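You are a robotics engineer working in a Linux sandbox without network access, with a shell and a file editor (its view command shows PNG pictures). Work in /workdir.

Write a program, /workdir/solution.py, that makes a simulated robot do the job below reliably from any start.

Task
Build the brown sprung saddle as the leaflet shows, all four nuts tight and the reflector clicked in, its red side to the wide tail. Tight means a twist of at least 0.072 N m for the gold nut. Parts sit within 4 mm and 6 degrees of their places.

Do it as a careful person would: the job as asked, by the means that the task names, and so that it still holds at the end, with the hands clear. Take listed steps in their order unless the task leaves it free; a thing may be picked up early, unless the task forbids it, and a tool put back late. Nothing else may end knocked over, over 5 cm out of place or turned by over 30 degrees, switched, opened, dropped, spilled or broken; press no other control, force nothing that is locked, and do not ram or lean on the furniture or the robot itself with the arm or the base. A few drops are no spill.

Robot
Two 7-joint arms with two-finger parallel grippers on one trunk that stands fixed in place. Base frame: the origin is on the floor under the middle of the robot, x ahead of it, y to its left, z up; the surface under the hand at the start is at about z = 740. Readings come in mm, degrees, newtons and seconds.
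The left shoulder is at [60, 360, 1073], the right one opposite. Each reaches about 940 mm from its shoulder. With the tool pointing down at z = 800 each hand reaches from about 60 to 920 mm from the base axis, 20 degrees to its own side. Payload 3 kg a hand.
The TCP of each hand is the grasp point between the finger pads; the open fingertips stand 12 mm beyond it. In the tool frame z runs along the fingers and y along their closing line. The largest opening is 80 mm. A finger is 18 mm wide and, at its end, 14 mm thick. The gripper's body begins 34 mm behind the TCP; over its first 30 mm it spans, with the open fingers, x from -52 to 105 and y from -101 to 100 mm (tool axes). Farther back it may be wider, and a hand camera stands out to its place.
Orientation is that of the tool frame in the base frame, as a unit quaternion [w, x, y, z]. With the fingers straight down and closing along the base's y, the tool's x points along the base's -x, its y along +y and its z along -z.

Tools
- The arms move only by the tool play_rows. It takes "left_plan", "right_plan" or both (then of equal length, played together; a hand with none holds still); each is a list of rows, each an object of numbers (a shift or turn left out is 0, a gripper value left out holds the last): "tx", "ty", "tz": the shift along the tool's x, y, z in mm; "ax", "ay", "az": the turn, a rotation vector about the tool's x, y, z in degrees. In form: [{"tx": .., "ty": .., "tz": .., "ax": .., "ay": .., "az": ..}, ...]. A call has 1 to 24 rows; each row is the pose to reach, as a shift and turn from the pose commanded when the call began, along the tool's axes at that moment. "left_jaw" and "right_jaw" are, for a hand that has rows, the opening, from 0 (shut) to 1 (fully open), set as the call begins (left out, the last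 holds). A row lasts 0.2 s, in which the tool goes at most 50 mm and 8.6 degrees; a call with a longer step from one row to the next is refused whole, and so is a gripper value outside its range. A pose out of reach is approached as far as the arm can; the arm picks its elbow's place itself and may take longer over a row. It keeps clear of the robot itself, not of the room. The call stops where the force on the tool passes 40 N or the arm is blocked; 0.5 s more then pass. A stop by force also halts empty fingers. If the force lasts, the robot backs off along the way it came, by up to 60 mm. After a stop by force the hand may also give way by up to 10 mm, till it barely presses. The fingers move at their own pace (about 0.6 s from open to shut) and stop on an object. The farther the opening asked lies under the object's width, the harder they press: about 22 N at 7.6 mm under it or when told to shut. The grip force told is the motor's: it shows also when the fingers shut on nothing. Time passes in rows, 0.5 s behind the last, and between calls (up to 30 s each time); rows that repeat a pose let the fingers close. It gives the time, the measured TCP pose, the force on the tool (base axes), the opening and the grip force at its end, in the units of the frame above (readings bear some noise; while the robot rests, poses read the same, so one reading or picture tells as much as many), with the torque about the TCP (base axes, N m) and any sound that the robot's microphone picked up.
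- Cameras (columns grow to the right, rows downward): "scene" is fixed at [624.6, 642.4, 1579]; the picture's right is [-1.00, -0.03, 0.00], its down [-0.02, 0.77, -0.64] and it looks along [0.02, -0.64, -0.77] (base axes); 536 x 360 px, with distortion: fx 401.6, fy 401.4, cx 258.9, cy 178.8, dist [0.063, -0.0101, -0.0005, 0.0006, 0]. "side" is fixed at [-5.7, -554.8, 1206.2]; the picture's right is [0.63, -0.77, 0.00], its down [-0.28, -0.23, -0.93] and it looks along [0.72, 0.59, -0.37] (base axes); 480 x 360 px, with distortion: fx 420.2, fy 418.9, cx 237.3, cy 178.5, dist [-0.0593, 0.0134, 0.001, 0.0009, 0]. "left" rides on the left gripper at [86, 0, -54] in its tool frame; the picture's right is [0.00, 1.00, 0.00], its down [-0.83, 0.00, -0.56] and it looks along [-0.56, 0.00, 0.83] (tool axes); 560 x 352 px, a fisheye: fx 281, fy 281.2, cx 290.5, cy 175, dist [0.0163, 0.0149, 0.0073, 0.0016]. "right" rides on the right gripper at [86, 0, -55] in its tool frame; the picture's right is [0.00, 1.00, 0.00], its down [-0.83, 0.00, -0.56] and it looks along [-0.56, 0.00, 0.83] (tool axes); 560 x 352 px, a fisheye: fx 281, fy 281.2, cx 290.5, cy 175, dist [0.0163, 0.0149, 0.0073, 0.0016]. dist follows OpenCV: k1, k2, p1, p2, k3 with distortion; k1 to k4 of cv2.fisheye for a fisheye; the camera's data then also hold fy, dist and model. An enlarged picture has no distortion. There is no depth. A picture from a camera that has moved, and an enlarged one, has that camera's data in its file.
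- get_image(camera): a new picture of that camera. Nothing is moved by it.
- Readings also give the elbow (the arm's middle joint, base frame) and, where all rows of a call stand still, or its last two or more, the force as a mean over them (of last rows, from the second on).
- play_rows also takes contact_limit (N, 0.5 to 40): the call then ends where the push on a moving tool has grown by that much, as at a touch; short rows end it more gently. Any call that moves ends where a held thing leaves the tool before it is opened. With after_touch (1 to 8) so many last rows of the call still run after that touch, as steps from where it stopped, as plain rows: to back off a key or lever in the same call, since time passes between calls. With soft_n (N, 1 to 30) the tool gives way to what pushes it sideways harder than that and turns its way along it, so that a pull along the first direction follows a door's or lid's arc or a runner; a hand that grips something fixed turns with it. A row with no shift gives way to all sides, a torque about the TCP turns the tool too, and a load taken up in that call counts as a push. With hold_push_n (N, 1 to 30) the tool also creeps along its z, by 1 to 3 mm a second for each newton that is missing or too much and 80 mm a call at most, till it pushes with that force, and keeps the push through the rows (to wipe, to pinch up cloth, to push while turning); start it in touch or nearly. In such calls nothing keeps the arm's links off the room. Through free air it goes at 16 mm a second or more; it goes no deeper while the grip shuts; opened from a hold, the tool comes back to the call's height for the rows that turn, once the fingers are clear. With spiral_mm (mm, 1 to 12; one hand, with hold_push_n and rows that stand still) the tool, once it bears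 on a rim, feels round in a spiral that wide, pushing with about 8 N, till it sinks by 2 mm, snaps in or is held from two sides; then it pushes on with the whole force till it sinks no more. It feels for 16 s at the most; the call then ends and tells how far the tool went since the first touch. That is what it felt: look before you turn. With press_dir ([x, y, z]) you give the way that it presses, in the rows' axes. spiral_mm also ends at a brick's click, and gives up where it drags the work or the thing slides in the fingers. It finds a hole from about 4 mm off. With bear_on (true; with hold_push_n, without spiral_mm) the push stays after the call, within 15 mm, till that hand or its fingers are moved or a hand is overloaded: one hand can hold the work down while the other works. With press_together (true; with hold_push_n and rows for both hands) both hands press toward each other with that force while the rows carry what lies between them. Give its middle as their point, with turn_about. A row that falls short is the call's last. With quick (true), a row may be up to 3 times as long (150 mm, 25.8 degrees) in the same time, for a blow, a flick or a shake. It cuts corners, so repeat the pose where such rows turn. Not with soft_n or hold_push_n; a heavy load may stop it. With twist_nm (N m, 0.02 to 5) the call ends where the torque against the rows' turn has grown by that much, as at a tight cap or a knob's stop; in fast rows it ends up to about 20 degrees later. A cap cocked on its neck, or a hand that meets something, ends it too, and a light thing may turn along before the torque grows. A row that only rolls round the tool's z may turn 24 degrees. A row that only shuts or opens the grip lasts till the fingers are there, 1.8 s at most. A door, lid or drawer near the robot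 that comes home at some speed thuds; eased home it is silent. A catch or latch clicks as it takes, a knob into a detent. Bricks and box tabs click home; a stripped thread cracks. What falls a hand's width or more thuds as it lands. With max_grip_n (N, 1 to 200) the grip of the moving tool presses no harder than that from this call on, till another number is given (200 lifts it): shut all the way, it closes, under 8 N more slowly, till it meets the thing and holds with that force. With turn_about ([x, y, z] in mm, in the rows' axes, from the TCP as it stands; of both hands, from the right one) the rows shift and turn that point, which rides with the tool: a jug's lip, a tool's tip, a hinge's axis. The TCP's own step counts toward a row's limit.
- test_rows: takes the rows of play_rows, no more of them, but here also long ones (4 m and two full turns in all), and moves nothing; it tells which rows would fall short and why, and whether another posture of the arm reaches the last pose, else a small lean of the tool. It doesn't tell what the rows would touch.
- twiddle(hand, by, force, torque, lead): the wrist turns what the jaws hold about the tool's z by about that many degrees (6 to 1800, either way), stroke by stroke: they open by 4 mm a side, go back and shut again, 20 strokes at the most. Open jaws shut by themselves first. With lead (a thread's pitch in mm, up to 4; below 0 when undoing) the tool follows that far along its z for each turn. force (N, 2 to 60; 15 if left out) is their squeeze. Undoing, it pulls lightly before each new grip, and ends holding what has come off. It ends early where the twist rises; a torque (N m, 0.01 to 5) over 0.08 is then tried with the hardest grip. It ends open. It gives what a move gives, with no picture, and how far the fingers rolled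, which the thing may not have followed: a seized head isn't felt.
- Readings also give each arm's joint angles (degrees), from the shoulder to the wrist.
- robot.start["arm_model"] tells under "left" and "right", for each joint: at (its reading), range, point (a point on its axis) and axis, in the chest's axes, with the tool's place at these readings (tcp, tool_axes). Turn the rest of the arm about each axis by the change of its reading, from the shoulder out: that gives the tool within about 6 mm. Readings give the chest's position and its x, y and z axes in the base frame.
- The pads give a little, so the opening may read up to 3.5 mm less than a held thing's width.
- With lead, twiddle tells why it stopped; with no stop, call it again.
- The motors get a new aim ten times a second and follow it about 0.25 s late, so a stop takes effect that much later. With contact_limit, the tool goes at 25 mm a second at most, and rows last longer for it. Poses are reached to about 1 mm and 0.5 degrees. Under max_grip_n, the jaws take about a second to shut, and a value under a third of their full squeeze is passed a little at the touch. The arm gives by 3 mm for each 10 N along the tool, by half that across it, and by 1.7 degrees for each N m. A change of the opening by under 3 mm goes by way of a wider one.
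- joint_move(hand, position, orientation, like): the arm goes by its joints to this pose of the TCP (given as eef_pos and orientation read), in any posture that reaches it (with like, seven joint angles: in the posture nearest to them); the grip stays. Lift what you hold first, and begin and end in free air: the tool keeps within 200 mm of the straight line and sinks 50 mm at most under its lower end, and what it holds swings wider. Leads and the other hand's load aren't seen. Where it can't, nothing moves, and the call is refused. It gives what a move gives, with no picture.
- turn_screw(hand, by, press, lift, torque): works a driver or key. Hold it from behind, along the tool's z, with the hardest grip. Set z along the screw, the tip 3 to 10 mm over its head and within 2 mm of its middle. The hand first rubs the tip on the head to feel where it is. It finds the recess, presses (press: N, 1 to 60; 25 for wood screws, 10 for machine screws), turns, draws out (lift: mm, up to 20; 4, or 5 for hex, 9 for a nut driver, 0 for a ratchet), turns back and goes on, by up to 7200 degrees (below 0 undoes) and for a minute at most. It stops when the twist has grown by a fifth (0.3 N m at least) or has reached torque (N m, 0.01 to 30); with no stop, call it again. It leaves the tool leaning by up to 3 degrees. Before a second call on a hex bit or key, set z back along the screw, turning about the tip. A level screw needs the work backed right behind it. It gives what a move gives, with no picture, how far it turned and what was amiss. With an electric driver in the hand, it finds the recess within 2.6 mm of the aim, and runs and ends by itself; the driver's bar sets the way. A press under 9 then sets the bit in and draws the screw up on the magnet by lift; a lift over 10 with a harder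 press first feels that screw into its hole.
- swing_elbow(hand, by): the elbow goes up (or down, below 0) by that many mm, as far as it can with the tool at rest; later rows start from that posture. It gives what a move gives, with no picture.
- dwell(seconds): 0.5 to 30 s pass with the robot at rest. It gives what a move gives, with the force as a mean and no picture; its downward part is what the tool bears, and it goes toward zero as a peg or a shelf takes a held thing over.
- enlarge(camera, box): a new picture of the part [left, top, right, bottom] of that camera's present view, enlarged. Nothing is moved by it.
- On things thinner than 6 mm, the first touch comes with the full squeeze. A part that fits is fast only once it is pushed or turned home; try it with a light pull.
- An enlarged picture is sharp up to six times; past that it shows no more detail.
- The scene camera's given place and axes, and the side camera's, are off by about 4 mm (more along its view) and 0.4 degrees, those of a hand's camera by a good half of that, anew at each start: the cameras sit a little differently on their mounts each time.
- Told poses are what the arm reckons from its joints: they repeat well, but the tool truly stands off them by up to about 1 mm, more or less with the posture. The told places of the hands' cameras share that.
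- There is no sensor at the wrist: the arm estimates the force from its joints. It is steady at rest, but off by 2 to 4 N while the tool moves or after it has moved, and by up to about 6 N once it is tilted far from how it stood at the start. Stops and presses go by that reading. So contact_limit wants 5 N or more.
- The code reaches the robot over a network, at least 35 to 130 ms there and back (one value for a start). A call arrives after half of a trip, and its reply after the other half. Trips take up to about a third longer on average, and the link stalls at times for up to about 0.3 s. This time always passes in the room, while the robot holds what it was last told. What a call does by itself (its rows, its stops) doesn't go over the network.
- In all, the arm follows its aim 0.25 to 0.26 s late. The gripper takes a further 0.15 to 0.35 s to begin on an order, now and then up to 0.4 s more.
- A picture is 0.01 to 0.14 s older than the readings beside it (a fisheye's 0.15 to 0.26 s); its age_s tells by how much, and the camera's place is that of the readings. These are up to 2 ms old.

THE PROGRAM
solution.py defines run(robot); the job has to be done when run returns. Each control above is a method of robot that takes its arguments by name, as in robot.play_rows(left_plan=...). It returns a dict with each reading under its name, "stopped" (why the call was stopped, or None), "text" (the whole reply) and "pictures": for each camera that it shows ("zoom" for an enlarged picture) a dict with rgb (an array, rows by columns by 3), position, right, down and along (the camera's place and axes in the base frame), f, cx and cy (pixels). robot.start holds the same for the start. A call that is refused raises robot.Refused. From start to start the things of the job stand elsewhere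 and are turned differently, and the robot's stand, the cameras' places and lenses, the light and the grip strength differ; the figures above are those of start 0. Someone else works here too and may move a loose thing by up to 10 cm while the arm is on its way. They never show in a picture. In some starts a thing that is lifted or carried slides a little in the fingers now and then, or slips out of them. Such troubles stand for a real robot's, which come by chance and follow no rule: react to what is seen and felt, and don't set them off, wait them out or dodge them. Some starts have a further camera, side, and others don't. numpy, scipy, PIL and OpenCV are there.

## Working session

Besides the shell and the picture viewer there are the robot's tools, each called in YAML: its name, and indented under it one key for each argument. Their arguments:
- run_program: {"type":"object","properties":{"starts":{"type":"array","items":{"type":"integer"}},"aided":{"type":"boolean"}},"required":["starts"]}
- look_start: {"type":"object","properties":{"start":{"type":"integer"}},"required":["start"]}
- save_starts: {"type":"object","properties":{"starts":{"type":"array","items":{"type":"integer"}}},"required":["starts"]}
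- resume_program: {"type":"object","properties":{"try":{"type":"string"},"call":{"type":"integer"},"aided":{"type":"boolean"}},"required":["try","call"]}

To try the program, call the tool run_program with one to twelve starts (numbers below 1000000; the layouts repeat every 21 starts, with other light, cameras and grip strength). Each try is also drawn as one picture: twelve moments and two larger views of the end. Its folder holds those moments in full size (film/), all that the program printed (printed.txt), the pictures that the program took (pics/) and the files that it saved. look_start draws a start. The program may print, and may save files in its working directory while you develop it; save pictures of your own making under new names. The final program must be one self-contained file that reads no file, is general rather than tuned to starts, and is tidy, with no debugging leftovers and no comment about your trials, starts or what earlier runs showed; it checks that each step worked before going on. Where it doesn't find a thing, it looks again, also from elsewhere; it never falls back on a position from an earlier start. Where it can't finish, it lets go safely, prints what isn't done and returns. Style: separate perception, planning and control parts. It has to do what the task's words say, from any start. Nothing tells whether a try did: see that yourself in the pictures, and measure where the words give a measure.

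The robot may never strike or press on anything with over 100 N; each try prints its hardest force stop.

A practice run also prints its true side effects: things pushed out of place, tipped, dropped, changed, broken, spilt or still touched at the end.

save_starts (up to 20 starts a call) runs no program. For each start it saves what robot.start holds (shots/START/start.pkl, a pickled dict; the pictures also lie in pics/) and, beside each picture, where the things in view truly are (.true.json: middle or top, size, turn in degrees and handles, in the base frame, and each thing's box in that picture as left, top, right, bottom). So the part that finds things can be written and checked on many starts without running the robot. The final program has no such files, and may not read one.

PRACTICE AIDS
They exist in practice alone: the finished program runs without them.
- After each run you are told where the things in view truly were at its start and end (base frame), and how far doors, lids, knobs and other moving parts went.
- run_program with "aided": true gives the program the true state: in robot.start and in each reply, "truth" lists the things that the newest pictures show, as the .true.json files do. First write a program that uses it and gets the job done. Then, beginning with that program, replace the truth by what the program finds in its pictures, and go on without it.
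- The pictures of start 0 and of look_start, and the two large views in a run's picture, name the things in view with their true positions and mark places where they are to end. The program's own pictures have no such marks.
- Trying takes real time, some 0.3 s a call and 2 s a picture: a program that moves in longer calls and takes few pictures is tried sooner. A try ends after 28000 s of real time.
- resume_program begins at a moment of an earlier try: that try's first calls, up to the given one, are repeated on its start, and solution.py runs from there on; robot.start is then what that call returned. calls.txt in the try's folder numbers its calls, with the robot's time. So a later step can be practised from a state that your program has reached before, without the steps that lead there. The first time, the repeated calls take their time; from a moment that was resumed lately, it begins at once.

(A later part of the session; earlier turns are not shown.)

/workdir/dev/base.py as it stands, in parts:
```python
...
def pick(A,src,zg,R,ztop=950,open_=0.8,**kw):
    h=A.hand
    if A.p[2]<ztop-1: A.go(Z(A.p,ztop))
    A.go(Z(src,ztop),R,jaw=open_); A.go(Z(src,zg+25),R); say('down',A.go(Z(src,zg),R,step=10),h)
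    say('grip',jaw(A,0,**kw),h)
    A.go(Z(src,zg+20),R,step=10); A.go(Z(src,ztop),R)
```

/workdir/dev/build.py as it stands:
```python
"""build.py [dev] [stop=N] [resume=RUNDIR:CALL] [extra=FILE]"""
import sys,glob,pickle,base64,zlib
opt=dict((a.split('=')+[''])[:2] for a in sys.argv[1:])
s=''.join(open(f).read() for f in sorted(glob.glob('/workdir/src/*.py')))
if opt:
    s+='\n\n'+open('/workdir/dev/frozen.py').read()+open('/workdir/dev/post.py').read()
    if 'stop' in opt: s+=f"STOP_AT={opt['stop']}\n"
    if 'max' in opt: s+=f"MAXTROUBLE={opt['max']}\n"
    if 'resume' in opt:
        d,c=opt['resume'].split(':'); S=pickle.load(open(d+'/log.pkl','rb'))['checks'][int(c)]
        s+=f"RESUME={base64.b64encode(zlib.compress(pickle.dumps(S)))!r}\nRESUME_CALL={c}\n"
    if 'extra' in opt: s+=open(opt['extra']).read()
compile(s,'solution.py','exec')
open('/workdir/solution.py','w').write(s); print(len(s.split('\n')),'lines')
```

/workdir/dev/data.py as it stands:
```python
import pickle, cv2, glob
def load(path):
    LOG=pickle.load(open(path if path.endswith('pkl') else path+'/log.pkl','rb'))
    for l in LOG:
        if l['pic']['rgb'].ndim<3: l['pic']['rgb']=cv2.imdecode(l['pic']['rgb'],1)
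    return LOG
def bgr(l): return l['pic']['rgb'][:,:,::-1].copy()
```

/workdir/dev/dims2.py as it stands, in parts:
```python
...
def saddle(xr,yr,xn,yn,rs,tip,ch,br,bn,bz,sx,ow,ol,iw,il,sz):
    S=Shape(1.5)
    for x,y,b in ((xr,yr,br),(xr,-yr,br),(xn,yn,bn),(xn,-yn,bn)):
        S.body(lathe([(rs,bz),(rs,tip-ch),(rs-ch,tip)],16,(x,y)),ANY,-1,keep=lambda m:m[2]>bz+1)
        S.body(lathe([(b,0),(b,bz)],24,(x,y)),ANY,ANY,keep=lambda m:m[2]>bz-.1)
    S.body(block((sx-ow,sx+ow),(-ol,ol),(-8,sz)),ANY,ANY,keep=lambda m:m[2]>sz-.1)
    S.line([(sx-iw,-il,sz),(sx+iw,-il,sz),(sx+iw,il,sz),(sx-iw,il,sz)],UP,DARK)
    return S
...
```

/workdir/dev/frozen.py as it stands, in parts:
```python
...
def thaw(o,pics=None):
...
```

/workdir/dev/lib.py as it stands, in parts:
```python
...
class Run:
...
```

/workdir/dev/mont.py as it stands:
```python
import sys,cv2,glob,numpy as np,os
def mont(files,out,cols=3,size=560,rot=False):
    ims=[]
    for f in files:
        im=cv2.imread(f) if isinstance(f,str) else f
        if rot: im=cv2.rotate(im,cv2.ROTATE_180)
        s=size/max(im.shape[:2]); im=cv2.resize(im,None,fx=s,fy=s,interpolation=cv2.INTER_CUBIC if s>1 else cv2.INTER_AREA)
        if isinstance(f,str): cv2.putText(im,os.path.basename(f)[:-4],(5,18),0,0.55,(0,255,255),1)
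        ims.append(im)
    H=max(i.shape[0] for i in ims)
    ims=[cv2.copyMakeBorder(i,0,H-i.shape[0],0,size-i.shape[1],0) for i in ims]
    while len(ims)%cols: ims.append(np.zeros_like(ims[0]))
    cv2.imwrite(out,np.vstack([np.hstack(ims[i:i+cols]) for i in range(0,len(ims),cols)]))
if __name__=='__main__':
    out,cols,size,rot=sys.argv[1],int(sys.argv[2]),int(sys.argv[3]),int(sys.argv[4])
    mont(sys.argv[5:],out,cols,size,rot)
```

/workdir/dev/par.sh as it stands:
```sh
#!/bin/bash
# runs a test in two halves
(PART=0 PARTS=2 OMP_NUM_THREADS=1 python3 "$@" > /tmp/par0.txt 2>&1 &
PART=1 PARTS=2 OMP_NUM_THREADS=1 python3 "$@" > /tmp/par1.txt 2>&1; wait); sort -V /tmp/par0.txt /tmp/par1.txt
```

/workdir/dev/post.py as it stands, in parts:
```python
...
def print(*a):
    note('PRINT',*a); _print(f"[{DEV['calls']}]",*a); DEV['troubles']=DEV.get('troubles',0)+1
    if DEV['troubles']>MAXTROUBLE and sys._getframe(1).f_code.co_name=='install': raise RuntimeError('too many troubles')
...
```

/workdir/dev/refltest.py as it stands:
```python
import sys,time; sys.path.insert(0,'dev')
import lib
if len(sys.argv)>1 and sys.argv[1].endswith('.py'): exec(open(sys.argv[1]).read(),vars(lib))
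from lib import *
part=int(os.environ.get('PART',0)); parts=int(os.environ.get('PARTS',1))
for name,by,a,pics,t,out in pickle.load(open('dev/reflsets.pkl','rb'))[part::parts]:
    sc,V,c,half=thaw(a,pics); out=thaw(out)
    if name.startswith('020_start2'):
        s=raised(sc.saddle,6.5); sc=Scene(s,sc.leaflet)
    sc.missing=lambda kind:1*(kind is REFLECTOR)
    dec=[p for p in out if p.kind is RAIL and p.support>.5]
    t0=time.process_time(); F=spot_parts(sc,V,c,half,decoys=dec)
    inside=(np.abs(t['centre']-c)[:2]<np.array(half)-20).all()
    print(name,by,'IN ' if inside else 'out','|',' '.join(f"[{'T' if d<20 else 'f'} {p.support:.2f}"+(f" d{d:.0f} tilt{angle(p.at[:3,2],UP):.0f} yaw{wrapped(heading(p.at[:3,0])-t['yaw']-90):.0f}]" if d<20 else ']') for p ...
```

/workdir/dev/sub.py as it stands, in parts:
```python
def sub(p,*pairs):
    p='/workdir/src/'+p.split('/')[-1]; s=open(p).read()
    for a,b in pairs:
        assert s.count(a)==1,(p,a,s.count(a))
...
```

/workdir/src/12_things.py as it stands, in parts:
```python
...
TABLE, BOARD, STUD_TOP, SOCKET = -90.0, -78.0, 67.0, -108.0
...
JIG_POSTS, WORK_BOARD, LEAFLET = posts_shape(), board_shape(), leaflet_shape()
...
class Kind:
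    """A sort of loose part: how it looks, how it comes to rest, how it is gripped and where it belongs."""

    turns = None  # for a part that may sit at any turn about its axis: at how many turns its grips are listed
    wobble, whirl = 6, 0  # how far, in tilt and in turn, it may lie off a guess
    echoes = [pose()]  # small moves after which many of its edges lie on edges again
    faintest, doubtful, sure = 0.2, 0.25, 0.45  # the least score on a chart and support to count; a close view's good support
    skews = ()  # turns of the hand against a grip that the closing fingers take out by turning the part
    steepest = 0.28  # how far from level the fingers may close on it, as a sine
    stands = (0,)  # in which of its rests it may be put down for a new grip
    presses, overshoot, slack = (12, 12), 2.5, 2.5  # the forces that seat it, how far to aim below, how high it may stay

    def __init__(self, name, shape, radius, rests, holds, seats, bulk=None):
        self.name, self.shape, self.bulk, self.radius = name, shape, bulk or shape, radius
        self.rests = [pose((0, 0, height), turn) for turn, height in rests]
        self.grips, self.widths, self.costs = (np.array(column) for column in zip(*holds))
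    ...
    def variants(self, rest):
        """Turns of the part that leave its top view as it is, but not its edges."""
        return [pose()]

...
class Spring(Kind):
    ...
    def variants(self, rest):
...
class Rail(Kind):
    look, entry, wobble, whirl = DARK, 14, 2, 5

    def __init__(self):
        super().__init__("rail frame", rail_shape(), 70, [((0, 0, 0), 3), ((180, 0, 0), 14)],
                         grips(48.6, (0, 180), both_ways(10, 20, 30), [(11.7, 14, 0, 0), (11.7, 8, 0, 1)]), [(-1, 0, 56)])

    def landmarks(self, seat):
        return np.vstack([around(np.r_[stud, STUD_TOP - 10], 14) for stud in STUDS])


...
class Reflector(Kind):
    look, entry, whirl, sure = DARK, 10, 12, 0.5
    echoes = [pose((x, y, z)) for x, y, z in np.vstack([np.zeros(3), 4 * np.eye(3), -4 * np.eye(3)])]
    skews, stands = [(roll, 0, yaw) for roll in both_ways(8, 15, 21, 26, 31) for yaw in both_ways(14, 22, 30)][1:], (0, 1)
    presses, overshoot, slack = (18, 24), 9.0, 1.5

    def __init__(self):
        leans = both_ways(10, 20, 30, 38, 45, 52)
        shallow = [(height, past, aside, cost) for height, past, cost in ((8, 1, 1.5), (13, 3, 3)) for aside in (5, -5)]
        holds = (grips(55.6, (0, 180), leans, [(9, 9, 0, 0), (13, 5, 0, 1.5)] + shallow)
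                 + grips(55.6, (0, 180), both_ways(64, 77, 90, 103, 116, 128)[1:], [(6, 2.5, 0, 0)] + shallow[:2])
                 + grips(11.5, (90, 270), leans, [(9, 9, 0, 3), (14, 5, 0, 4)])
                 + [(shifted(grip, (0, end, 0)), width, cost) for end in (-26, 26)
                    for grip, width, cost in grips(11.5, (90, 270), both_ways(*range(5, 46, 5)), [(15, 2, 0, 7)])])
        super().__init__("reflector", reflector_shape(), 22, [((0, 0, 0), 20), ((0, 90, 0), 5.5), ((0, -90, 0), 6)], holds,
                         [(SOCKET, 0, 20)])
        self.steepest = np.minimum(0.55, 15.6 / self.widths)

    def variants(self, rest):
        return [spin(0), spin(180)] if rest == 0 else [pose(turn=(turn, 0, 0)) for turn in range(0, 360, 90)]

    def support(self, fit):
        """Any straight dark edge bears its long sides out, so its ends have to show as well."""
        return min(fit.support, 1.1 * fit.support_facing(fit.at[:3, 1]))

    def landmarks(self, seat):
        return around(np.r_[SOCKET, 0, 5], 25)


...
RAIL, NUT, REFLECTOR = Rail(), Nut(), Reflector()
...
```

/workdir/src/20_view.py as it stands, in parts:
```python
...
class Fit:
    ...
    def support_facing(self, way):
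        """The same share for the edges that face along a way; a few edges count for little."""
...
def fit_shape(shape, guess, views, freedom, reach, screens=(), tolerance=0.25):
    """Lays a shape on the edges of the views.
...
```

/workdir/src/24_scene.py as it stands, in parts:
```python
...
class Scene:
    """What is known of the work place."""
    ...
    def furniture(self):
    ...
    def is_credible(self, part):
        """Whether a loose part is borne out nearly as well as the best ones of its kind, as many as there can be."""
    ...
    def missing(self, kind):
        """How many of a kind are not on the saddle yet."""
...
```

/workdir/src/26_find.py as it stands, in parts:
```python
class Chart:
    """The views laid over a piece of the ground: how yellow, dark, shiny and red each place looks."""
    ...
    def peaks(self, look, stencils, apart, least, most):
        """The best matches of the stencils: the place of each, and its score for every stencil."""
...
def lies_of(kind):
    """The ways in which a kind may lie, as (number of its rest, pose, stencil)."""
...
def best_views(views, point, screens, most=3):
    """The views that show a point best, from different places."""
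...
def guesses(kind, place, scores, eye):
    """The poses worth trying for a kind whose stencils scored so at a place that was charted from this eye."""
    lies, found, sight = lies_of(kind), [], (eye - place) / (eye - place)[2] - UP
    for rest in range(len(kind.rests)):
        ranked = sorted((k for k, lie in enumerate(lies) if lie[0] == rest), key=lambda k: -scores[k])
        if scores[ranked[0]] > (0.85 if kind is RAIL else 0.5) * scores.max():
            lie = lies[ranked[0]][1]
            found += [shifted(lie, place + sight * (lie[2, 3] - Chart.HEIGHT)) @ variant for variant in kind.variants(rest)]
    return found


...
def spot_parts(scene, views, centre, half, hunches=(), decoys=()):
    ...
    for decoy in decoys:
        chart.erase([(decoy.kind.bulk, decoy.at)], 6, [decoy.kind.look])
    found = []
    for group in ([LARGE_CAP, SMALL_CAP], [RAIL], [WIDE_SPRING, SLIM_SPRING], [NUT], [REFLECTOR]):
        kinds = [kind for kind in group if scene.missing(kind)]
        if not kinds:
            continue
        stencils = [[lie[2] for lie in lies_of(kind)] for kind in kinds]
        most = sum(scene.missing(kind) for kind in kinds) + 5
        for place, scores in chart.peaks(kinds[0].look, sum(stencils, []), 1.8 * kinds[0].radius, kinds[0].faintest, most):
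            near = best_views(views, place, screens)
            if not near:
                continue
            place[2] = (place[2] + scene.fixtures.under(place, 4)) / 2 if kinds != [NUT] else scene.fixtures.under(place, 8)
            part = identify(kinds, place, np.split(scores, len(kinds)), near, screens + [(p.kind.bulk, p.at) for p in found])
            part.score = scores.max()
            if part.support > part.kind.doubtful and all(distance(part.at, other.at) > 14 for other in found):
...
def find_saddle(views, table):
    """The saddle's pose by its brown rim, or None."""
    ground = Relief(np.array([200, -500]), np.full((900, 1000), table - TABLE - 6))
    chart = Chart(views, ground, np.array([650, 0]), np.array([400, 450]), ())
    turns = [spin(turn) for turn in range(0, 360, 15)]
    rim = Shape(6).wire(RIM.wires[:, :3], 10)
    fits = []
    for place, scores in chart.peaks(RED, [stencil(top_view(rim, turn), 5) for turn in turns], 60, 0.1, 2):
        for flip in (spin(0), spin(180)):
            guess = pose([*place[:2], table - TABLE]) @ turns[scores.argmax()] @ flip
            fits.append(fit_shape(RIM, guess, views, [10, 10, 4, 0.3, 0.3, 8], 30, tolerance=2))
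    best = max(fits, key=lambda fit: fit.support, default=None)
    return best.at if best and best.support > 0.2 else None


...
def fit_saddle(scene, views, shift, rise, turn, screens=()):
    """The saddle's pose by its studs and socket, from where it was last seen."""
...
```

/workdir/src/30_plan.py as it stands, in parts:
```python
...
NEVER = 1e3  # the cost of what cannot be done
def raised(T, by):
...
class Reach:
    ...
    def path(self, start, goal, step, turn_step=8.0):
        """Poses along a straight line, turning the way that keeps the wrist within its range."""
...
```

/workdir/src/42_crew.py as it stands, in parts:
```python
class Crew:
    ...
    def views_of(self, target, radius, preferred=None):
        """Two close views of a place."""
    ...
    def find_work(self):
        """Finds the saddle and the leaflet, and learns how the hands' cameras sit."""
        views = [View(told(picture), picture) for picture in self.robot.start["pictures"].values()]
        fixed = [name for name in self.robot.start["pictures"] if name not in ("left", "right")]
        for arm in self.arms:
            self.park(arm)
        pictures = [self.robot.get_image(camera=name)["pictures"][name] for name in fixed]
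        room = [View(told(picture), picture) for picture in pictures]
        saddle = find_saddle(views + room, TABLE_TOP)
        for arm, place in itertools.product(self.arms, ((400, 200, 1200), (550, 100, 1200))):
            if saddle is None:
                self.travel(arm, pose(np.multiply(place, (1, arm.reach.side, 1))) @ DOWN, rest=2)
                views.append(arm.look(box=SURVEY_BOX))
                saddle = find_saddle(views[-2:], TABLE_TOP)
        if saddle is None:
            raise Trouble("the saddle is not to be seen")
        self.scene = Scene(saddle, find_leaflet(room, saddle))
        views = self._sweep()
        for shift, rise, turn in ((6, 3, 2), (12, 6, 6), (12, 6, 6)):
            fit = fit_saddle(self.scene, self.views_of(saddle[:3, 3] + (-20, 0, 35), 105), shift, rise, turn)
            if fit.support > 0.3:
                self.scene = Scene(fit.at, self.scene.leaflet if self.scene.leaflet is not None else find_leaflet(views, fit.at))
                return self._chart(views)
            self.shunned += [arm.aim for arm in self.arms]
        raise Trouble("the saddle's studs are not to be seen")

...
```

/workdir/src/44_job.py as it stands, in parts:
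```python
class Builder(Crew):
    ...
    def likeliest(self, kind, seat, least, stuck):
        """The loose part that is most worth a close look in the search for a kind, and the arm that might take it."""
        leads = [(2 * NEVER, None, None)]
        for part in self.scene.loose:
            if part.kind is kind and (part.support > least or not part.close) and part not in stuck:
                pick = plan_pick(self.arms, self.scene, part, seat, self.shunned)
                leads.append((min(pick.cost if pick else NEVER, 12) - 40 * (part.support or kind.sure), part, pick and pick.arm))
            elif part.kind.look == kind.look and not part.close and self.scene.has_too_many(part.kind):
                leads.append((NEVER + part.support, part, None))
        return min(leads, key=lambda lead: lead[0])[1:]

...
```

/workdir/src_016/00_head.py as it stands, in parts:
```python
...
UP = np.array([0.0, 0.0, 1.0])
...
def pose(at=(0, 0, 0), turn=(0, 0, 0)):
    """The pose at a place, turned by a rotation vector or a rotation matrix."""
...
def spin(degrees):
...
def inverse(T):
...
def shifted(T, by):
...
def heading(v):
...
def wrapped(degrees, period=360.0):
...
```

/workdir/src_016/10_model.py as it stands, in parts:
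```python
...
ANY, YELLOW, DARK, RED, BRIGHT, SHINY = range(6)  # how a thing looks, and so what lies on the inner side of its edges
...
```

View /tmp/a.png

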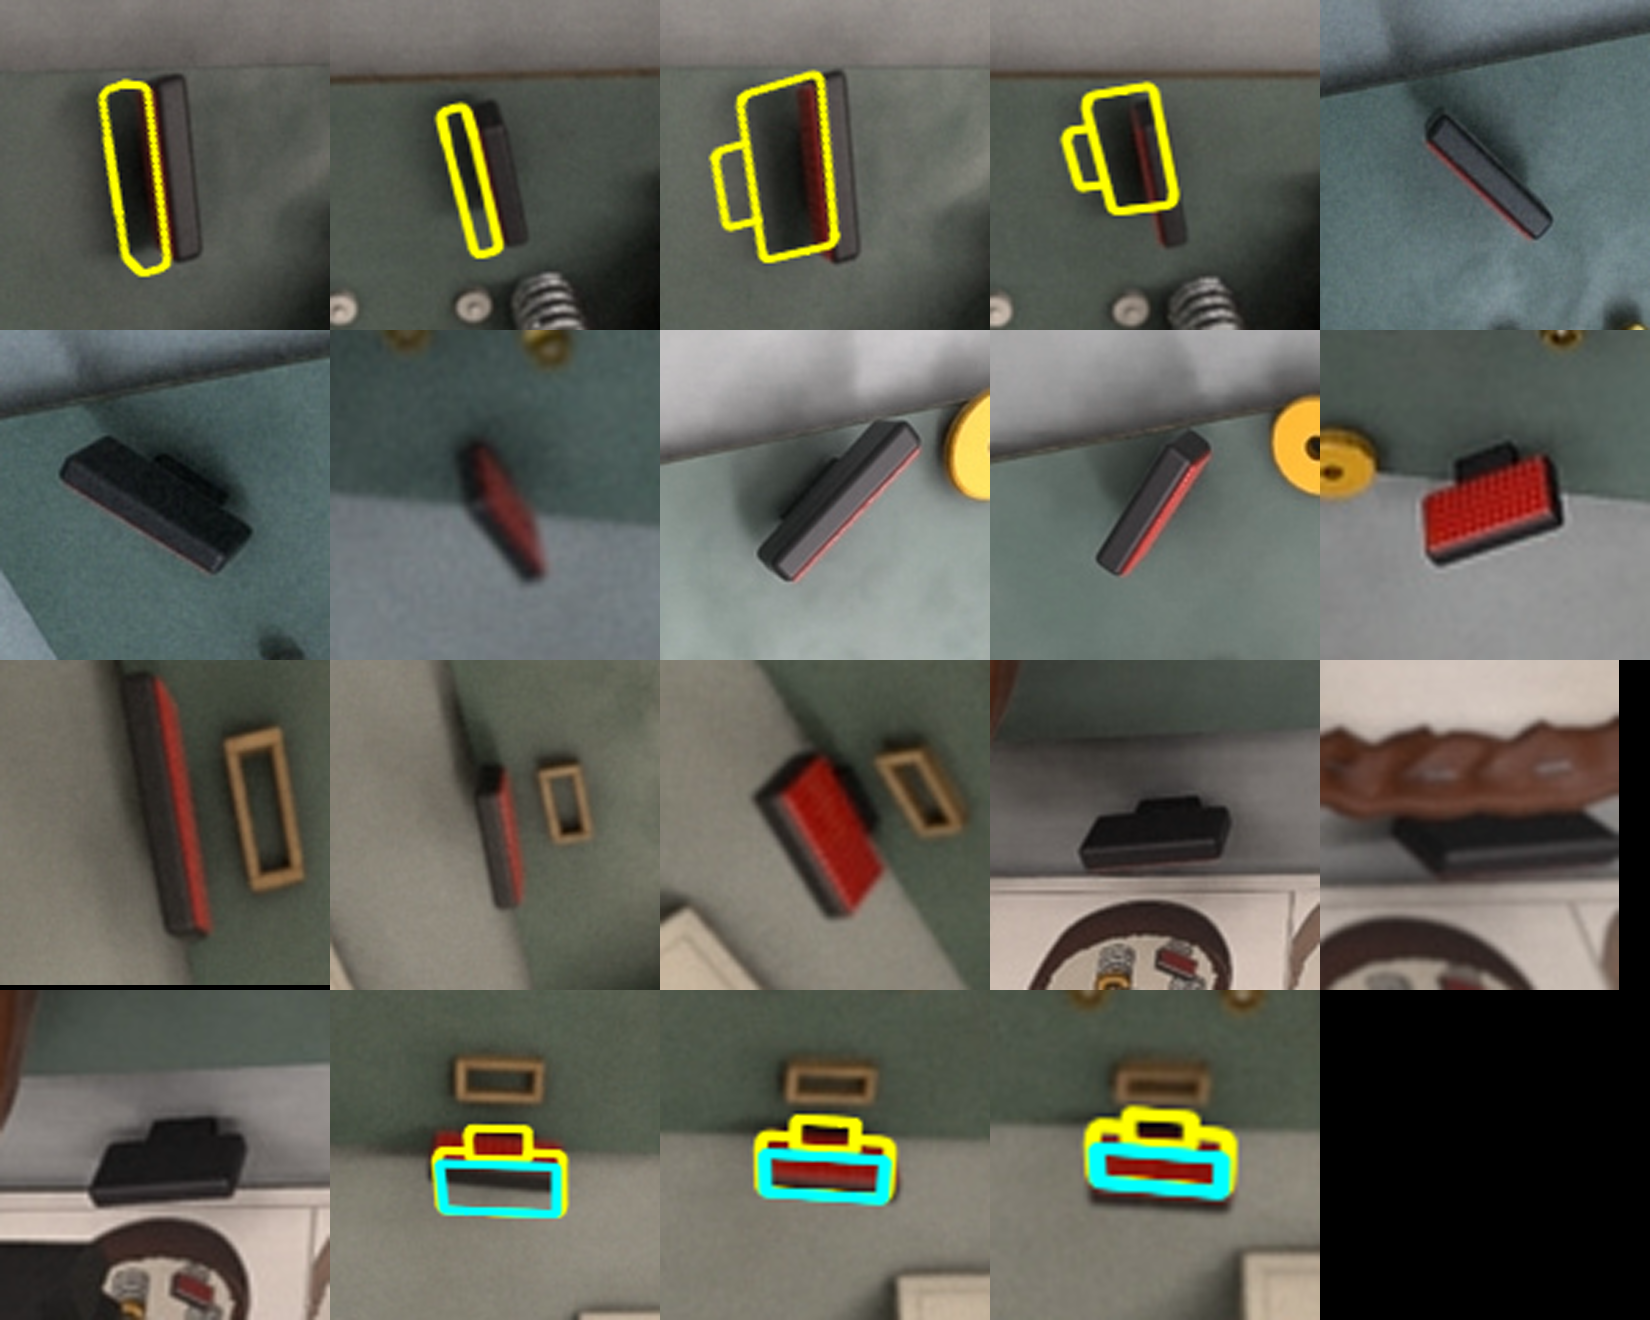

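```bash
cd /workdir; cat > /tmp/d2.py <<'E'
import sys,time; sys.path.insert(0,'dev')
import lib
from lib import *
for name,by,a,pics,t,out in pickle.load(open('dev/reflsets.pkl','rb')):
    sc,V,c,half=thaw(a,pics)
    if not (np.abs(t['centre']-c)[:2]<np.array(half)-20).all(): continue
    if name.startswith("020_start2"): sc=Scene(raised(sc.saddle,6.5),sc.leaflet)
    at=pose(t['centre'])@spin(t['yaw']+90); scr=sc.furniture()[1:]
    near=best_views(V,at[:3,3]-20*UP,scr)
    f=fit_shape(REFLECTOR.shape,at,near,[1.5,1.5,1.5,2,2,3],4,scr)
    chart=Chart(V,sc.ground,np.array(t['centre']),np.array((60,60)),scr+[(WORK_BOARD,sc.board)])
    pk=chart.peaks(DARK,[l[2] for l in lies_of(REFLECTOR)],40,0.1,2)
    print(name,by,len(near),f'mean {f.support:.2f} ends {f.support_facing(f.at[:3,1]):.2f}',(f.at-at)[:3,3].round(1),[((p-t['centre'])[:2].round(),round(float(s.max()),2),round(float(s[:24].max()),2),round(wrapped(15*s[:24].argmax()-t['yaw']-90,180))) for p,s in pk[:1]])
E
OMP_NUM_THREADS=1 python3 /tmp/d2.py
```

```text
015_start5#5 _chart 2 mean 0.42 ends 0.50 [ 0.5 -0.3  0.2] [(array([  1., -11.]), 0.57, 0.53, -15)]
015_start5#64 _chart 3 mean 0.62 ends 0.64 [ 0.5 -0.   0.6] [(array([ 3., -9.]), 0.6, 0.32, -29)]
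015_start5#65 _chart 2 mean 0.42 ends 0.56 [ 0.9  0.3 -0.4] [(array([ 1., -9.]), 0.58, 0.58, -14)]
015_start5#75 _chart 2 mean 0.42 ends 0.54 [ 0.7 -0.3 -0.3] [(array([ 1., -9.]), 0.58, 0.58, -14)]
015_start5#89 _chart 2 mean 0.45 ends 0.60 [ 1.1  0.4 -0.8] [(array([  1., -11.]), 0.59, 0.5, -14)]
015_start5#95 _chart 2 mean 0.45 ends 0.63 [ 1.   0.4 -1.1] [(array([  1., -13.]), 0.6, 0.48, -14)]
015_start3#5 _chart 3 mean 0.77 ends 0.69 [ 1.6  0.8 -0.6] [(array([ 3., -1.]), 0.6, 0.6, 4)]
016_start0#5 _chart 3 mean 0.60 ends 0.57 [ 0.3 -1.7  2.9] [(array([-1.,  1.]), 0.46, 0.46, -1)]
016_start0#209 inspect 2 mean 0.49 ends 0.55 [0.9 0.  0.3] [(array([  3., -59.]), 0.55, 0.55, 29)]
016_start3#5 _chart 3 mean 0.78 ends 0.71 [ 1.3  0.8 -0.7] [(array([ 11., -11.]), 0.6, 0.6, 4)]
016_start3#94 _chart 3 mean 0.60 ends 0.72 [ 0.   0.7 -0. ] [(array([-3., -3.]), 0.4, 0.4, 4)]
016_start3#254 inspect 2 mean 0.72 ends 0.77 [0.7 0.2 0.1] [(array([3., 1.]), 0.64, 0.42, 4)]
016_start5#5 _chart 2 mean 0.42 ends 0.51 [ 0.4 -0.2  0.7] [(array([  1., -11.]), 0.57, 0.53, -15)]
016_start5#199 inspect 2 mean 0.58 ends 0.70 [-0.8  0.6 -0.4] [(array([ 5., -1.]), 0.63, 0.39, 46)]
016_start7#5 _chart 3 mean 0.53 ends 0.67 [1.4 1.7 0.1] [(array([13.,  3.]), 0.44, 0.44, -14)]
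016_start7#192 _chart 3 mean 0.65 ends 0.60 [-0.   1.9 -0. ] [(array([1., 1.]), 0.69, 0.69, 1)]
016_start7#200 _chart 3 mean 0.64 ends 0.63 [ 1.8  1.2 -0.9] [(array([ 3., -1.]), 0.64, 0.64, 1)]
017_start10#5 _chart 3 mean 0.60 ends 0.63 [1.1 0.1 0.7] [(array([-1.,  1.]), 0.56, 0.56, 6)]
017_start10#36 _chart 3 mean 0.58 ends 0.75 [ 0.1  0.9 -1.1] [(array([-59., -25.]), 0.5, 0.5, -39)]
017_start10#132 _chart 3 mean 0.56 ends 0.58 [0.9 0.4 1.4] [(array([ 7., -9.]), 0.5, 0.37, -24)]
017_start10#143 _chart 3 mean 0.59 ends 0.61 [1.  0.3 1. ] [(array([-1.,  1.]), 0.56, 0.56, 6)]
017_start8#5 _chart 3 mean 0.53 ends 0.63 [-1.  -0.3  0.5] [(array([ 5., -1.]), 0.74, 0.33, 19)]
017_start8#169 _chart 3 mean 0.40 ends 0.43 [-1.2  0.2 -1.1] [(array([ 5., -1.]), 0.55, 0.55, 4)]
017_start8#170 _chart 3 mean 0.44 ends 0.45 [ 1.   1.4 -2.3] [(array([-1., -1.]), 0.6, 0.42, 4)]
017_start8#229 _chart 3 mean 0.43 ends 0.46 [ 0.9  1.3 -1.9] [(array([-1., -1.]), 0.59, 0.43, 4)]
020_start2#5 _chart 3 mean 0.75 ends 0.82 [ 0.5  1.3 -0.3] [(array([9., 1.]), 0.66, 0.35, -18)]
020_start2#230 inspect 2 mean 0.68 ends 0.72 [ 0.6  0.5 -0.8] [(array([ 5., -1.]), 0.7, 0.37, -3)]
020_start2#238 inspect 2 mean 0.69 ends 0.79 [ 0.1  0.4 -0.8] [(array([11., -3.]), 0.66, 0.32, -33)]
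020_start8#5 _chart 3 mean 0.54 ends 0.64 [-1.1 -0.4  0.3] [(array([ 3., -1.]), 0.74, 0.32, 4)]
```

```bash
cd /workdir; python3 - <<'E'
import sys; sys.path.insert(0,'dev')
from sub import sub
sub('26_find.py',
('''        if scores[ranked[0]] > (0.85 if kind is RAIL else 0.5) * scores.max():
            lie = lies[ranked[0]][1]
            found += [shifted(lie, place + sight * (lie[2, 3] - Chart.HEIGHT)) @ variant for variant in kind.variants(rest)]
    return found
''','''        if scores[ranked[0]] > kind.runner_up * scores.max():
            found += [lies[ranked[0]][1] @ variant for variant in kind.variants(rest)]
    return [shifted(lie, place + sight * (lie[2, 3] - Chart.HEIGHT)) for lie in found]
'''),
('most = sum(scene.missing(kind) for kind in kinds) + 5','most = sum(scene.missing(kind) for kind in kinds) + kinds[0].false_peaks'))
sub('12_things.py',
('''    skews = ()  # turns''','''    false_peaks, runner_up = 5, 0.5  # how many other things may outscore it on a chart; the share of the best score worth trying
    skews = ()  # turns'''),
('''    look, entry, wobble, whirl = DARK, 14, 2, 5
''','''    look, entry, wobble, whirl, runner_up = DARK, 14, 2, 5, 0.85
'''),
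('''    look, entry, whirl, sure = DARK, 10, 12, 0.5
''','''    look, entry, whirl, sure, false_peaks, runner_up = DARK, 10, 12, 0.42, 10, 0.0
'''),
('''        return [spin(0), spin(180)] if rest == 0 else [pose(turn=(turn, 0, 0)) for turn in range(0, 360, 90)]
''','''        """Seen aslant, or with its shadow beside it, a standing reflector charts like a lying one."""
        upright = [inverse(self.rests[rest]) @ self.rests[0] @ pose((x, 0, 0), (0, 0, turn))
                   for x in both_ways(8) for turn in (0, 180)]
        return upright * (rest < 2) + [pose(turn=(turn, 0, 0)) for turn in (0, 180)] * (rest > 0)
'''),
('"""Turns of the part that leave its top view as it is, but not its edges."""','"""Moves of the part that leave its top view much as it is, but not its edges."""'))
E
dev/par.sh dev/refltest.py
```

```text
015_start3#5 _chart IN  | [f 0.29] [T 0.76 d2 tilt1 yaw0] [f 0.45] [f 0.42] [f 0.30] 26.4s
015_start3#71 inspect out |  5.9s
015_start5#5 _chart IN  | [f 0.27] [T 0.62 d1 tilt1 yaw-0] [f 0.38] [f 0.27] [f 0.27] 29.8s
015_start5#64 _chart IN  | [T 0.62 d1 tilt1 yaw0] [f 0.32] 32.7s
015_start5#65 _chart IN  | [f 0.32] [T 0.61 d1 tilt1 yaw0] [f 0.33] [f 0.38] 31.7s
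015_start5#75 _chart IN  | [T 0.61 d1 tilt1 yaw1] [f 0.41] [f 0.25] 35.0s
015_start5#89 _chart IN  | [f 0.27] [T 0.63 d2 tilt1 yaw1] [f 0.29] [f 0.38] 30.1s
015_start5#95 _chart IN  | [T 0.63 d2 tilt1 yaw1] [f 0.43] [f 0.30] [f 0.37] 35.0s
016_start0#5 _chart IN  | [f 0.41] [f 0.27] [T 0.62 d3 tilt1 yaw-1] [f 0.30] [f 0.31] [f 0.40] 24.5s
016_start0#134 inspect out | [T 0.54 d4 tilt3 yaw1] 3.5s
016_start0#209 inspect IN  | [T 0.63 d1 tilt1 yaw0] 3.6s
016_start3#5 _chart IN  | [f 0.28] [T 0.78 d2 tilt2 yaw0] [f 0.45] [f 0.38] [f 0.37] 28.3s
016_start3#48 inspect out |  7.6s
016_start3#94 _chart IN  | [f 0.27] [f 0.29] [f 0.35] [f 0.29] [f 0.33] [f 0.26] [T 0.60 d1 tilt1 yaw-1] [f 0.26] 34.5s
016_start3#254 inspect IN  | [T 0.72 d1 tilt1 yaw-0] 7.1s
016_start5#5 _chart IN  | [T 0.61 d1 tilt1 yaw-1] [f 0.46] [f 0.27] [f 0.40] 23.8s
016_start5#48 inspect out | [f 0.39] 7.9s
016_start5#199 inspect IN  | [T 0.58 d1 tilt1 yaw1] [f 0.26] [f 0.26] 7.9s
016_start7#5 _chart IN  | [f 0.43] [T 0.60 d2 tilt2 yaw-1] [f 0.29] [f 0.27] [f 0.32] 27.8s
016_start7#192 _chart IN  | [T 0.65 d2 tilt2 yaw0] [f 0.27] [f 0.36] [f 0.29] 33.9s
016_start7#200 _chart IN  | [T 0.64 d2 tilt0 yaw0] [f 0.26] [f 0.25] 41.1s
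017_start8#5 _chart IN  | [T 0.63 d1 tilt2 yaw-1] [f 0.28] [f 0.44] [f 0.34] 25.1s
017_start8#169 _chart IN  | [f 0.27] [f 0.29] [T 0.52 d1 tilt2 yaw-0] [f 0.39] 33.3s
017_start8#170 _chart IN  | [T 0.44 d3 tilt2 yaw-1] [f 0.33] [f 0.36] 31.1s
017_start8#185 inspect out | [f 0.36] [T 0.44 d6 tilt8 yaw-1] 17.3s
017_start8#212 inspect out | [f 0.31] 6.0s
017_start8#229 _chart IN  | [T 0.43 d3 tilt2 yaw-0] [f 0.31] 29.6s
017_start10#5 _chart IN  | [T 0.66 d1 tilt0 yaw-0] [f 0.44] [f 0.26] [f 0.31] 27.6s
017_start10#36 _chart IN  | [f 0.32] [f 0.41] [T 0.58 d1 tilt1 yaw1] 28.7s
017_start10#132 _chart IN  | [T 0.56 d2 tilt3 yaw0] [f 0.30] [f 0.26] [f 0.33] 30.0s
017_start10#143 _chart IN  | [T 0.65 d1 tilt0 yaw-0] [f 0.31] [f 0.41] [f 0.30] 26.8s
017_start10#146 inspect out |  0.7s
017_start10#237 inspect out |  0.8s
020_start2#5 _chart IN  | [f 0.26] [T 0.72 d1 tilt2 yaw1] [f 0.43] [f 0.31] [f 0.33] 27.7s
020_start2#26 inspect out | [f 0.28] 4.9s
020_start2#94 inspect out | [f 0.28] 4.9s
020_start2#131 inspect out |  1.5s
020_start2#196 inspect out |  1.3s
020_start2#230 inspect IN  | [T 0.68 d1 tilt1 yaw-0] [f 0.35] 3.2s
020_start2#238 inspect IN  | [T 0.70 d1 tilt1 yaw0] 4.2s
020_start8#5 _chart IN  | [T 0.63 d1 tilt2 yaw-1] [f 0.33] [f 0.29] [f 0.47] [f 0.37] [f 0.30] 26.9s
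020_start8#14 inspect out | [T 0.30 d11 tilt18 yaw66] 3.6s
```

```bash
cd /workdir; python3 - <<'E'
import sys; sys.path.insert(0,'dev')
from sub import sub
sub('12_things.py',('DARK, 10, 12, 0.42, 10, 0.0','DARK, 10, 12, 0.5, 10, 0.0'))
sub('26_find.py',
('''    return best.at if best and best.support > 0.2 else None
''','''    return pose((*best.at[:2, 3], table - TABLE)) @ spin(heading(best.at[:3, 0])) if best and best.support > 0.2 else None
'''))
sub('42_crew.py',
('''        for shift, rise, turn in ((6, 3, 2), (12, 6, 6), (12, 6, 6)):
            fit = fit_saddle(self.scene, self.views_of(saddle[:3, 3] + (-20, 0, 35), 105), shift, rise, turn)
            if fit.support > 0.3:
''','''        for least in (0.42, 0.36, 0.3):
            close = self.views_of(saddle[:3, 3] + (-20, 0, 35), 105)
            fit = max((fit_saddle(self.scene, close, *freedom) for freedom in ((5, 1, 2), (8, 3, 3), (12, 6, 6))),
                      key=lambda fit: fit.support)
            if fit.support > least:
'''))
sub('44_job.py',
('''                leads.append((min(pick.cost if pick else NEVER, 12) - 40 * (part.support or kind.sure), part, pick and pick.arm))
''','''                doubt = 20 * (part.support > 0 and not self.scene.is_credible(part)) - 40 * (part.support or kind.sure)
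                leads.append((min(pick.cost if pick else NEVER, 12) + doubt, part, pick and pick.arm))
'''))
E
cat > /tmp/d3.py <<'E'
import sys,time; sys.path.insert(0,'dev')
from lib import *
for run in ['015_start5','015_start3','016_start0','016_start3','016_start5','016_start7','017_start10','017_start8','020_start2','020_start8']:
    R=Run(run); e=R[4]; sc,V=e['args'][:2]
    t=[t for m in R.log[:8] for t in m['truth'] if t['name']=='brown saddle'][0]
    sc.saddle=pose((*sc.saddle[:2,3],830))@spin(heading(sc.saddle[:3,0]))
    print(run,[(round(f.support,2),(f.at[:3,3]-t['centre']-[0,0,5]).round(1).tolist()) for fr in ((5,1,2),(8,3,3),(12,6,6)) for f in [fit_saddle(sc,V,*fr)]])
E
OMP_NUM_THREADS=1 python3 /tmp/d3.py
```

```text
015_start5 [(0.53, [0.4, 0.1, -0.0]), (0.53, [0.4, 0.1, -0.0]), (0.53, [0.4, 0.1, -0.0])]
015_start3 [(0.59, [0.8, 0.5, 0.0]), (0.59, [0.8, 0.5, 0.1]), (0.59, [0.8, 0.5, 0.1])]
016_start0 [(0.62, [0.8, 0.3, 1.1]), (0.62, [0.8, 0.3, 1.2]), (0.62, [0.8, 0.3, 1.2])]
016_start3 [(0.62, [0.7, 0.5, 0.3]), (0.62, [0.7, 0.5, 0.3]), (0.62, [0.7, 0.5, 0.3])]
016_start5 [(0.53, [0.4, 0.2, 0.0]), (0.53, [0.4, 0.2, 0.0]), (0.53, [0.4, 0.2, 0.0])]
016_start7 [(0.56, [1.0, 1.0, -0.1]), (0.56, [1.0, 1.0, -0.1]), (0.56, [1.0, 1.0, -0.1])]
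017_start10 [(0.53, [0.6, -0.3, 0.2]), (0.53, [0.6, -0.3, 0.2]), (0.53, [0.6, -0.3, 0.2])]
017_start8 [(0.48, [-0.6, 0.3, 0.1]), (0.48, [-0.6, 0.3, 0.1]), (0.48, [-0.6, 0.3, 0.1])]
020_start2 [(0.5, [-0.2, -0.2, 0.9]), (0.5, [-0.2, -0.2, 1.0]), (0.5, [-0.2, -0.2, 1.0])]
020_start8 [(0.49, [-0.7, 0.1, -0.1]), (0.49, [-0.7, 0.1, -0.1]), (0.49, [-0.7, 0.1, -0.1])]
```

```bash
cd /workdir; cat dev/post.py; python3 dev/build.py dev max=4; python3 -c "import ast;ast.parse(open('solution.py').read())"; cp -r src src_021
```

```text
import pickle,time,sys,traceback,base64,zlib
np.set_printoptions(precision=1,suppress=True,linewidth=200)
DEV=dict(calls=0,t=0.,truth=[],log=[],moves=[],text=[],depth=0,checks={})
NAMES={'wide coil spring':WIDE_SPRING,'slim coil spring':SLIM_SPRING,'large spring cap':LARGE_CAP,'small spring cap':SMALL_CAP,'rail frame':RAIL,'gold nut':NUT,'tail reflector':REFLECTOR}
def note(*a): DEV['text'].append(f"[{DEV['calls']} {DEV['t']:.0f}s] "+' '.join(map(str,a)))
_print=print
def print(*a):
    note('PRINT',*a); _print(f"[{DEV['calls']}]",*a); DEV['troubles']=DEV.get('troubles',0)+1
    if DEV['troubles']>MAXTROUBLE and sys._getframe(1).f_code.co_name=='install': raise RuntimeError('too many troubles')
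MAXTROUBLE=5
_hs=hand_shape
def hand_shape(o):
    s=_hs(o); _HANDS[id(s)]=o; return s
class Spy:
    def __init__(s,r): s._r=r; s.start=r.start; s.Refused=r.Refused
    def __getattr__(s,name):
        def call(**kw):
            r=getattr(s._r,name)(**kw)
            if DEV['calls']>1500: raise RuntimeError('too many calls')
            DEV['calls']+=1; DEV['t']=r.get('time',DEV['t'])
            if r.get('truth') and name in('enlarge','get_image'): DEV['truth']=r['truth']
            extra=[l for l in r['text'].split('\n') if not l.startswith(('stops so far','left_','right_','chest','time')) and 'joints allow a turn' not in l] if name=='play_rows' else []
            if r.get('stopped') or extra: note('    reply',[e[:150] for e in extra],r.get('stopped') if r.get('stopped') not in extra else '',{k:v for k,v in kw.items() if 'plan' not in k})
            DEV['moves'].append((DEV['calls'],name,{k:(v[-1],len(v)) if 'plan' in k else v for k,v in kw.items()},{k:v for k,v in r.items() if k not in('pictures','text','truth')}))
            return r
        return call
def vs_truth(kind,at):
    T=[t for t in DEV['truth'] if NAMES.get(t['name']) is kind]
    if not T: return ''
    c=at[:3,3]+(at[:3,:3]@[-2.5,0,6] if kind is RAIL else 0); t=min(T,key=lambda t:np.linalg.norm(c-t['centre']))
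    y=f" dyaw {wrapped(heading(at[:3,0])-t['yaw']-90,60 if kind is NUT else 360):.0f}" if kind in(RAIL,NUT,REFLECTOR) else ''
    return f" err {c-t['centre']} truetilt {t['tilt']}{y}"
def show(p,T=np.eye(4)): return f"{p.kind.name} {(T@p.at)[:3,3]} tilt {angle((T@p.at)[:3,2],UP):.0f} sup {p.support:.2f}{vs_truth(p.kind,T@p.at)}"
def tool_text(arm,T): return f"{arm.name} lean {angle(T[:3,2],-UP):.0f} turn {sum(arm.reach.turn(T)):.0f} str {arm.reach.stretch(T):.0f}"
def spy(name,say):
    f=globals()[name]
    def g(*a,**k):
        if DEV['depth']: return f(*a,**k)
        args=freeze(a); DEV['depth']+=1; t0=time.process_time()
        try: r=f(*a,**k)
        finally: DEV['depth']-=1
        DEV['log'].append(dict(f=name,by=sys._getframe(1).f_code.co_name,call=DEV['calls'],args=args,out=freeze(r),truth=DEV['truth']))
        note(f"#{len(DEV['log'])-1} {name}/{DEV['log'][-1]['by']} {time.process_time()-t0:.0f}s",say(r,*a)); return r
    globals()[name]=g
def saddle_text(r,sc,*a):
    t=[t for t in DEV['truth'] if t['name']=='brown saddle']
    return f"moved {(r.at-sc.saddle)[:3,3]} {rotvec(r.at@inverse(sc.saddle))[2]:.1f} sup {r.support:.2f} n {len(r.weights)}"+(f" err {r.at[:3,3]-t[0]['centre']-[0,0,5]} yaw {rotvec(r.at)[2]:.1f}/{t[0]['yaw']+90}" if t else '')
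spy('find_saddle',lambda r,*a:None if r is None else f"{r[:3,3]} {rotvec(r)}")
spy('find_leaflet',lambda r,*a:None if r is None else f"{r[:3,3]} {rotvec(r)}")
spy('find_mount',lambda r,*a:f"{(r.at-MOUNT)[:3,3]} sup {r.support:.2f}")
spy('spot_parts',lambda r,*a:''.join('\n        '+show(p) for p in r))
spy('polished',lambda r,p,*a:show(r)+f" moved {(r.at-p.at)[:3,3]}")
spy('fit_part',lambda r,k,g,*a:show(r)+f" moved {(r.at-g)[:3,3]}")
spy('fit_saddle',saddle_text)
spy('fit_held',lambda r,h,*a:f"moved {(r.at-h.at)[:3,3]} axis {rotvec(swing(h.at[:3,2],r.at[:3,2]))} "+show(r,DEV['arm'].at))
spy('plan_pick',lambda r,arms,sc,p,*a:f"{p.at[:3,3]} "+('NONE' if r is None else f"cost {r.cost:.1f} {tool_text(r.arm,r.tool)} griplean {angle(r.grip[:3,2],-UP):.0f} skew {twist_between(r.tool,r.at@r.grip):.0f} spare {r.spare is not None}"))
spy('plan_strokes',lambda r,arms,sc,n,*a:f"nut z {n.at[2,3]:.2f} "+('NONE' if r is None else f"sweep {r.sweep} cost {r.cost:.1f} {tool_text(r.arm,sc.saddle@n.at@r.grip)}"))
if 'plan_drag' in globals(): spy('plan_drag',lambda r,*a:'NONE' if r is None else f"{tool_text(r.arm,r.tool)} open {r.opening} hooked {r.hooked} slopes {np.degrees(np.arcsin(r.tool[2,:2]))} by {r.shift} cost {r.cost:.1f}")
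def after(cls,name,say):
    f=getattr(cls,name)
    def g(self,*a,**k):
        r=f(self,*a,**k); s=say(r,self,*a)
        if s: note('  ',s)
        return r
    setattr(cls,name,g)
_look=Arm.look
def look(self,*a,**k):
    DEV['arm']=self; aim=self.aim; v=_look(self,*a,**k); tool=v.frame@inverse(self.mount)
    DEV['moves'].append((DEV['calls'],'look',self.name,dict(aim=aim,tool=tool,at=self.at))); return v
Arm.look=look
def last(arm,key): return [m for m in DEV['moves'] if m[1]=='play_rows'][-1][3][arm.name+'_'+key]
after(Arm,'ease',lambda r,s,goal,*a:f"ease {r} short {(s.at-goal)[:3,3]} F {last(s,'contact_force')} w {s.width}")
after(Arm,'set_jaws',lambda r,s,o:f"jaws {s.width} grip {last(s,'grip_force')} F {last(s,'contact_force')} off {(s.at-s.aim)[:3,3]}" if o==0 else '')
after(Arm,'screw',lambda r,s,ax,by,step,*a:f"screw {by} step {step} got {r:.0f} T {last(s,'torque')[2]} F {last(s,'contact_force')} w {s.width} off {(s.at-s.aim)[:3,3]}" if by>0 or r!=by else '')
after(Arm,'unwind',lambda r,s:f'UNWOUND {s.joints} off {(s.at-s.reach.parking)[:3,3]}')
_install=Builder.install
def install(self,kind,seat):
    DEV['checks'][DEV['calls']]=freeze(dict(scene=self.scene,arms=self.arms,shunned=self.shunned,surveys=self.surveys))
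    note('=========',kind.name,seat[:3,3])
    if STOP_AT is not None and KINDS.index(kind)>=STOP_AT: return False
    return _install(self,kind,seat)
Builder.install=install
STOP_AT=None; RESUME=None; EXTRA=None
_find=Builder.find_work
def find_work(self):
    if RESUME is None: return _find(self)
    S=thaw(pickle.loads(zlib.decompress(base64.b64decode(RESUME))))
    for arm,old in zip(self.arms,S.pop('arms')): vars(arm).update(vars(old))
    vars(self).update(S)
    if EXTRA: EXTRA(self)
Builder.find_work=find_work
_run=run
def run(robot):
    if RESUME is not None:
        DEV['calls']=RESUME_CALL
        pics={n:robot.get_image(camera=n)['pictures'][n] for n in('left','right')}; DEV['calls']+=2
        robot.start['pictures']=pics; robot.start['arm_model']={n:{'point':[[60,y,0]]} for n,y in(('left',360),('right',-360))}
        robot.start.setdefault('chest position',[0,0,1073.])
    try: _run(Spy(robot))
    except Exception: note(traceback.format_exc()); _print(traceback.format_exc()[-700:])
    finally:
        open('dev.txt','w').write('\n'.join(DEV['text'])+'\n')
        pickle.dump(dict(log=DEV['log'],moves=DEV['moves'],pics=PICS,checks=DEV['checks']),open('log.pkl','wb'))
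        _print('calls',DEV['calls'],'time',DEV['t'])
2132 lines
```

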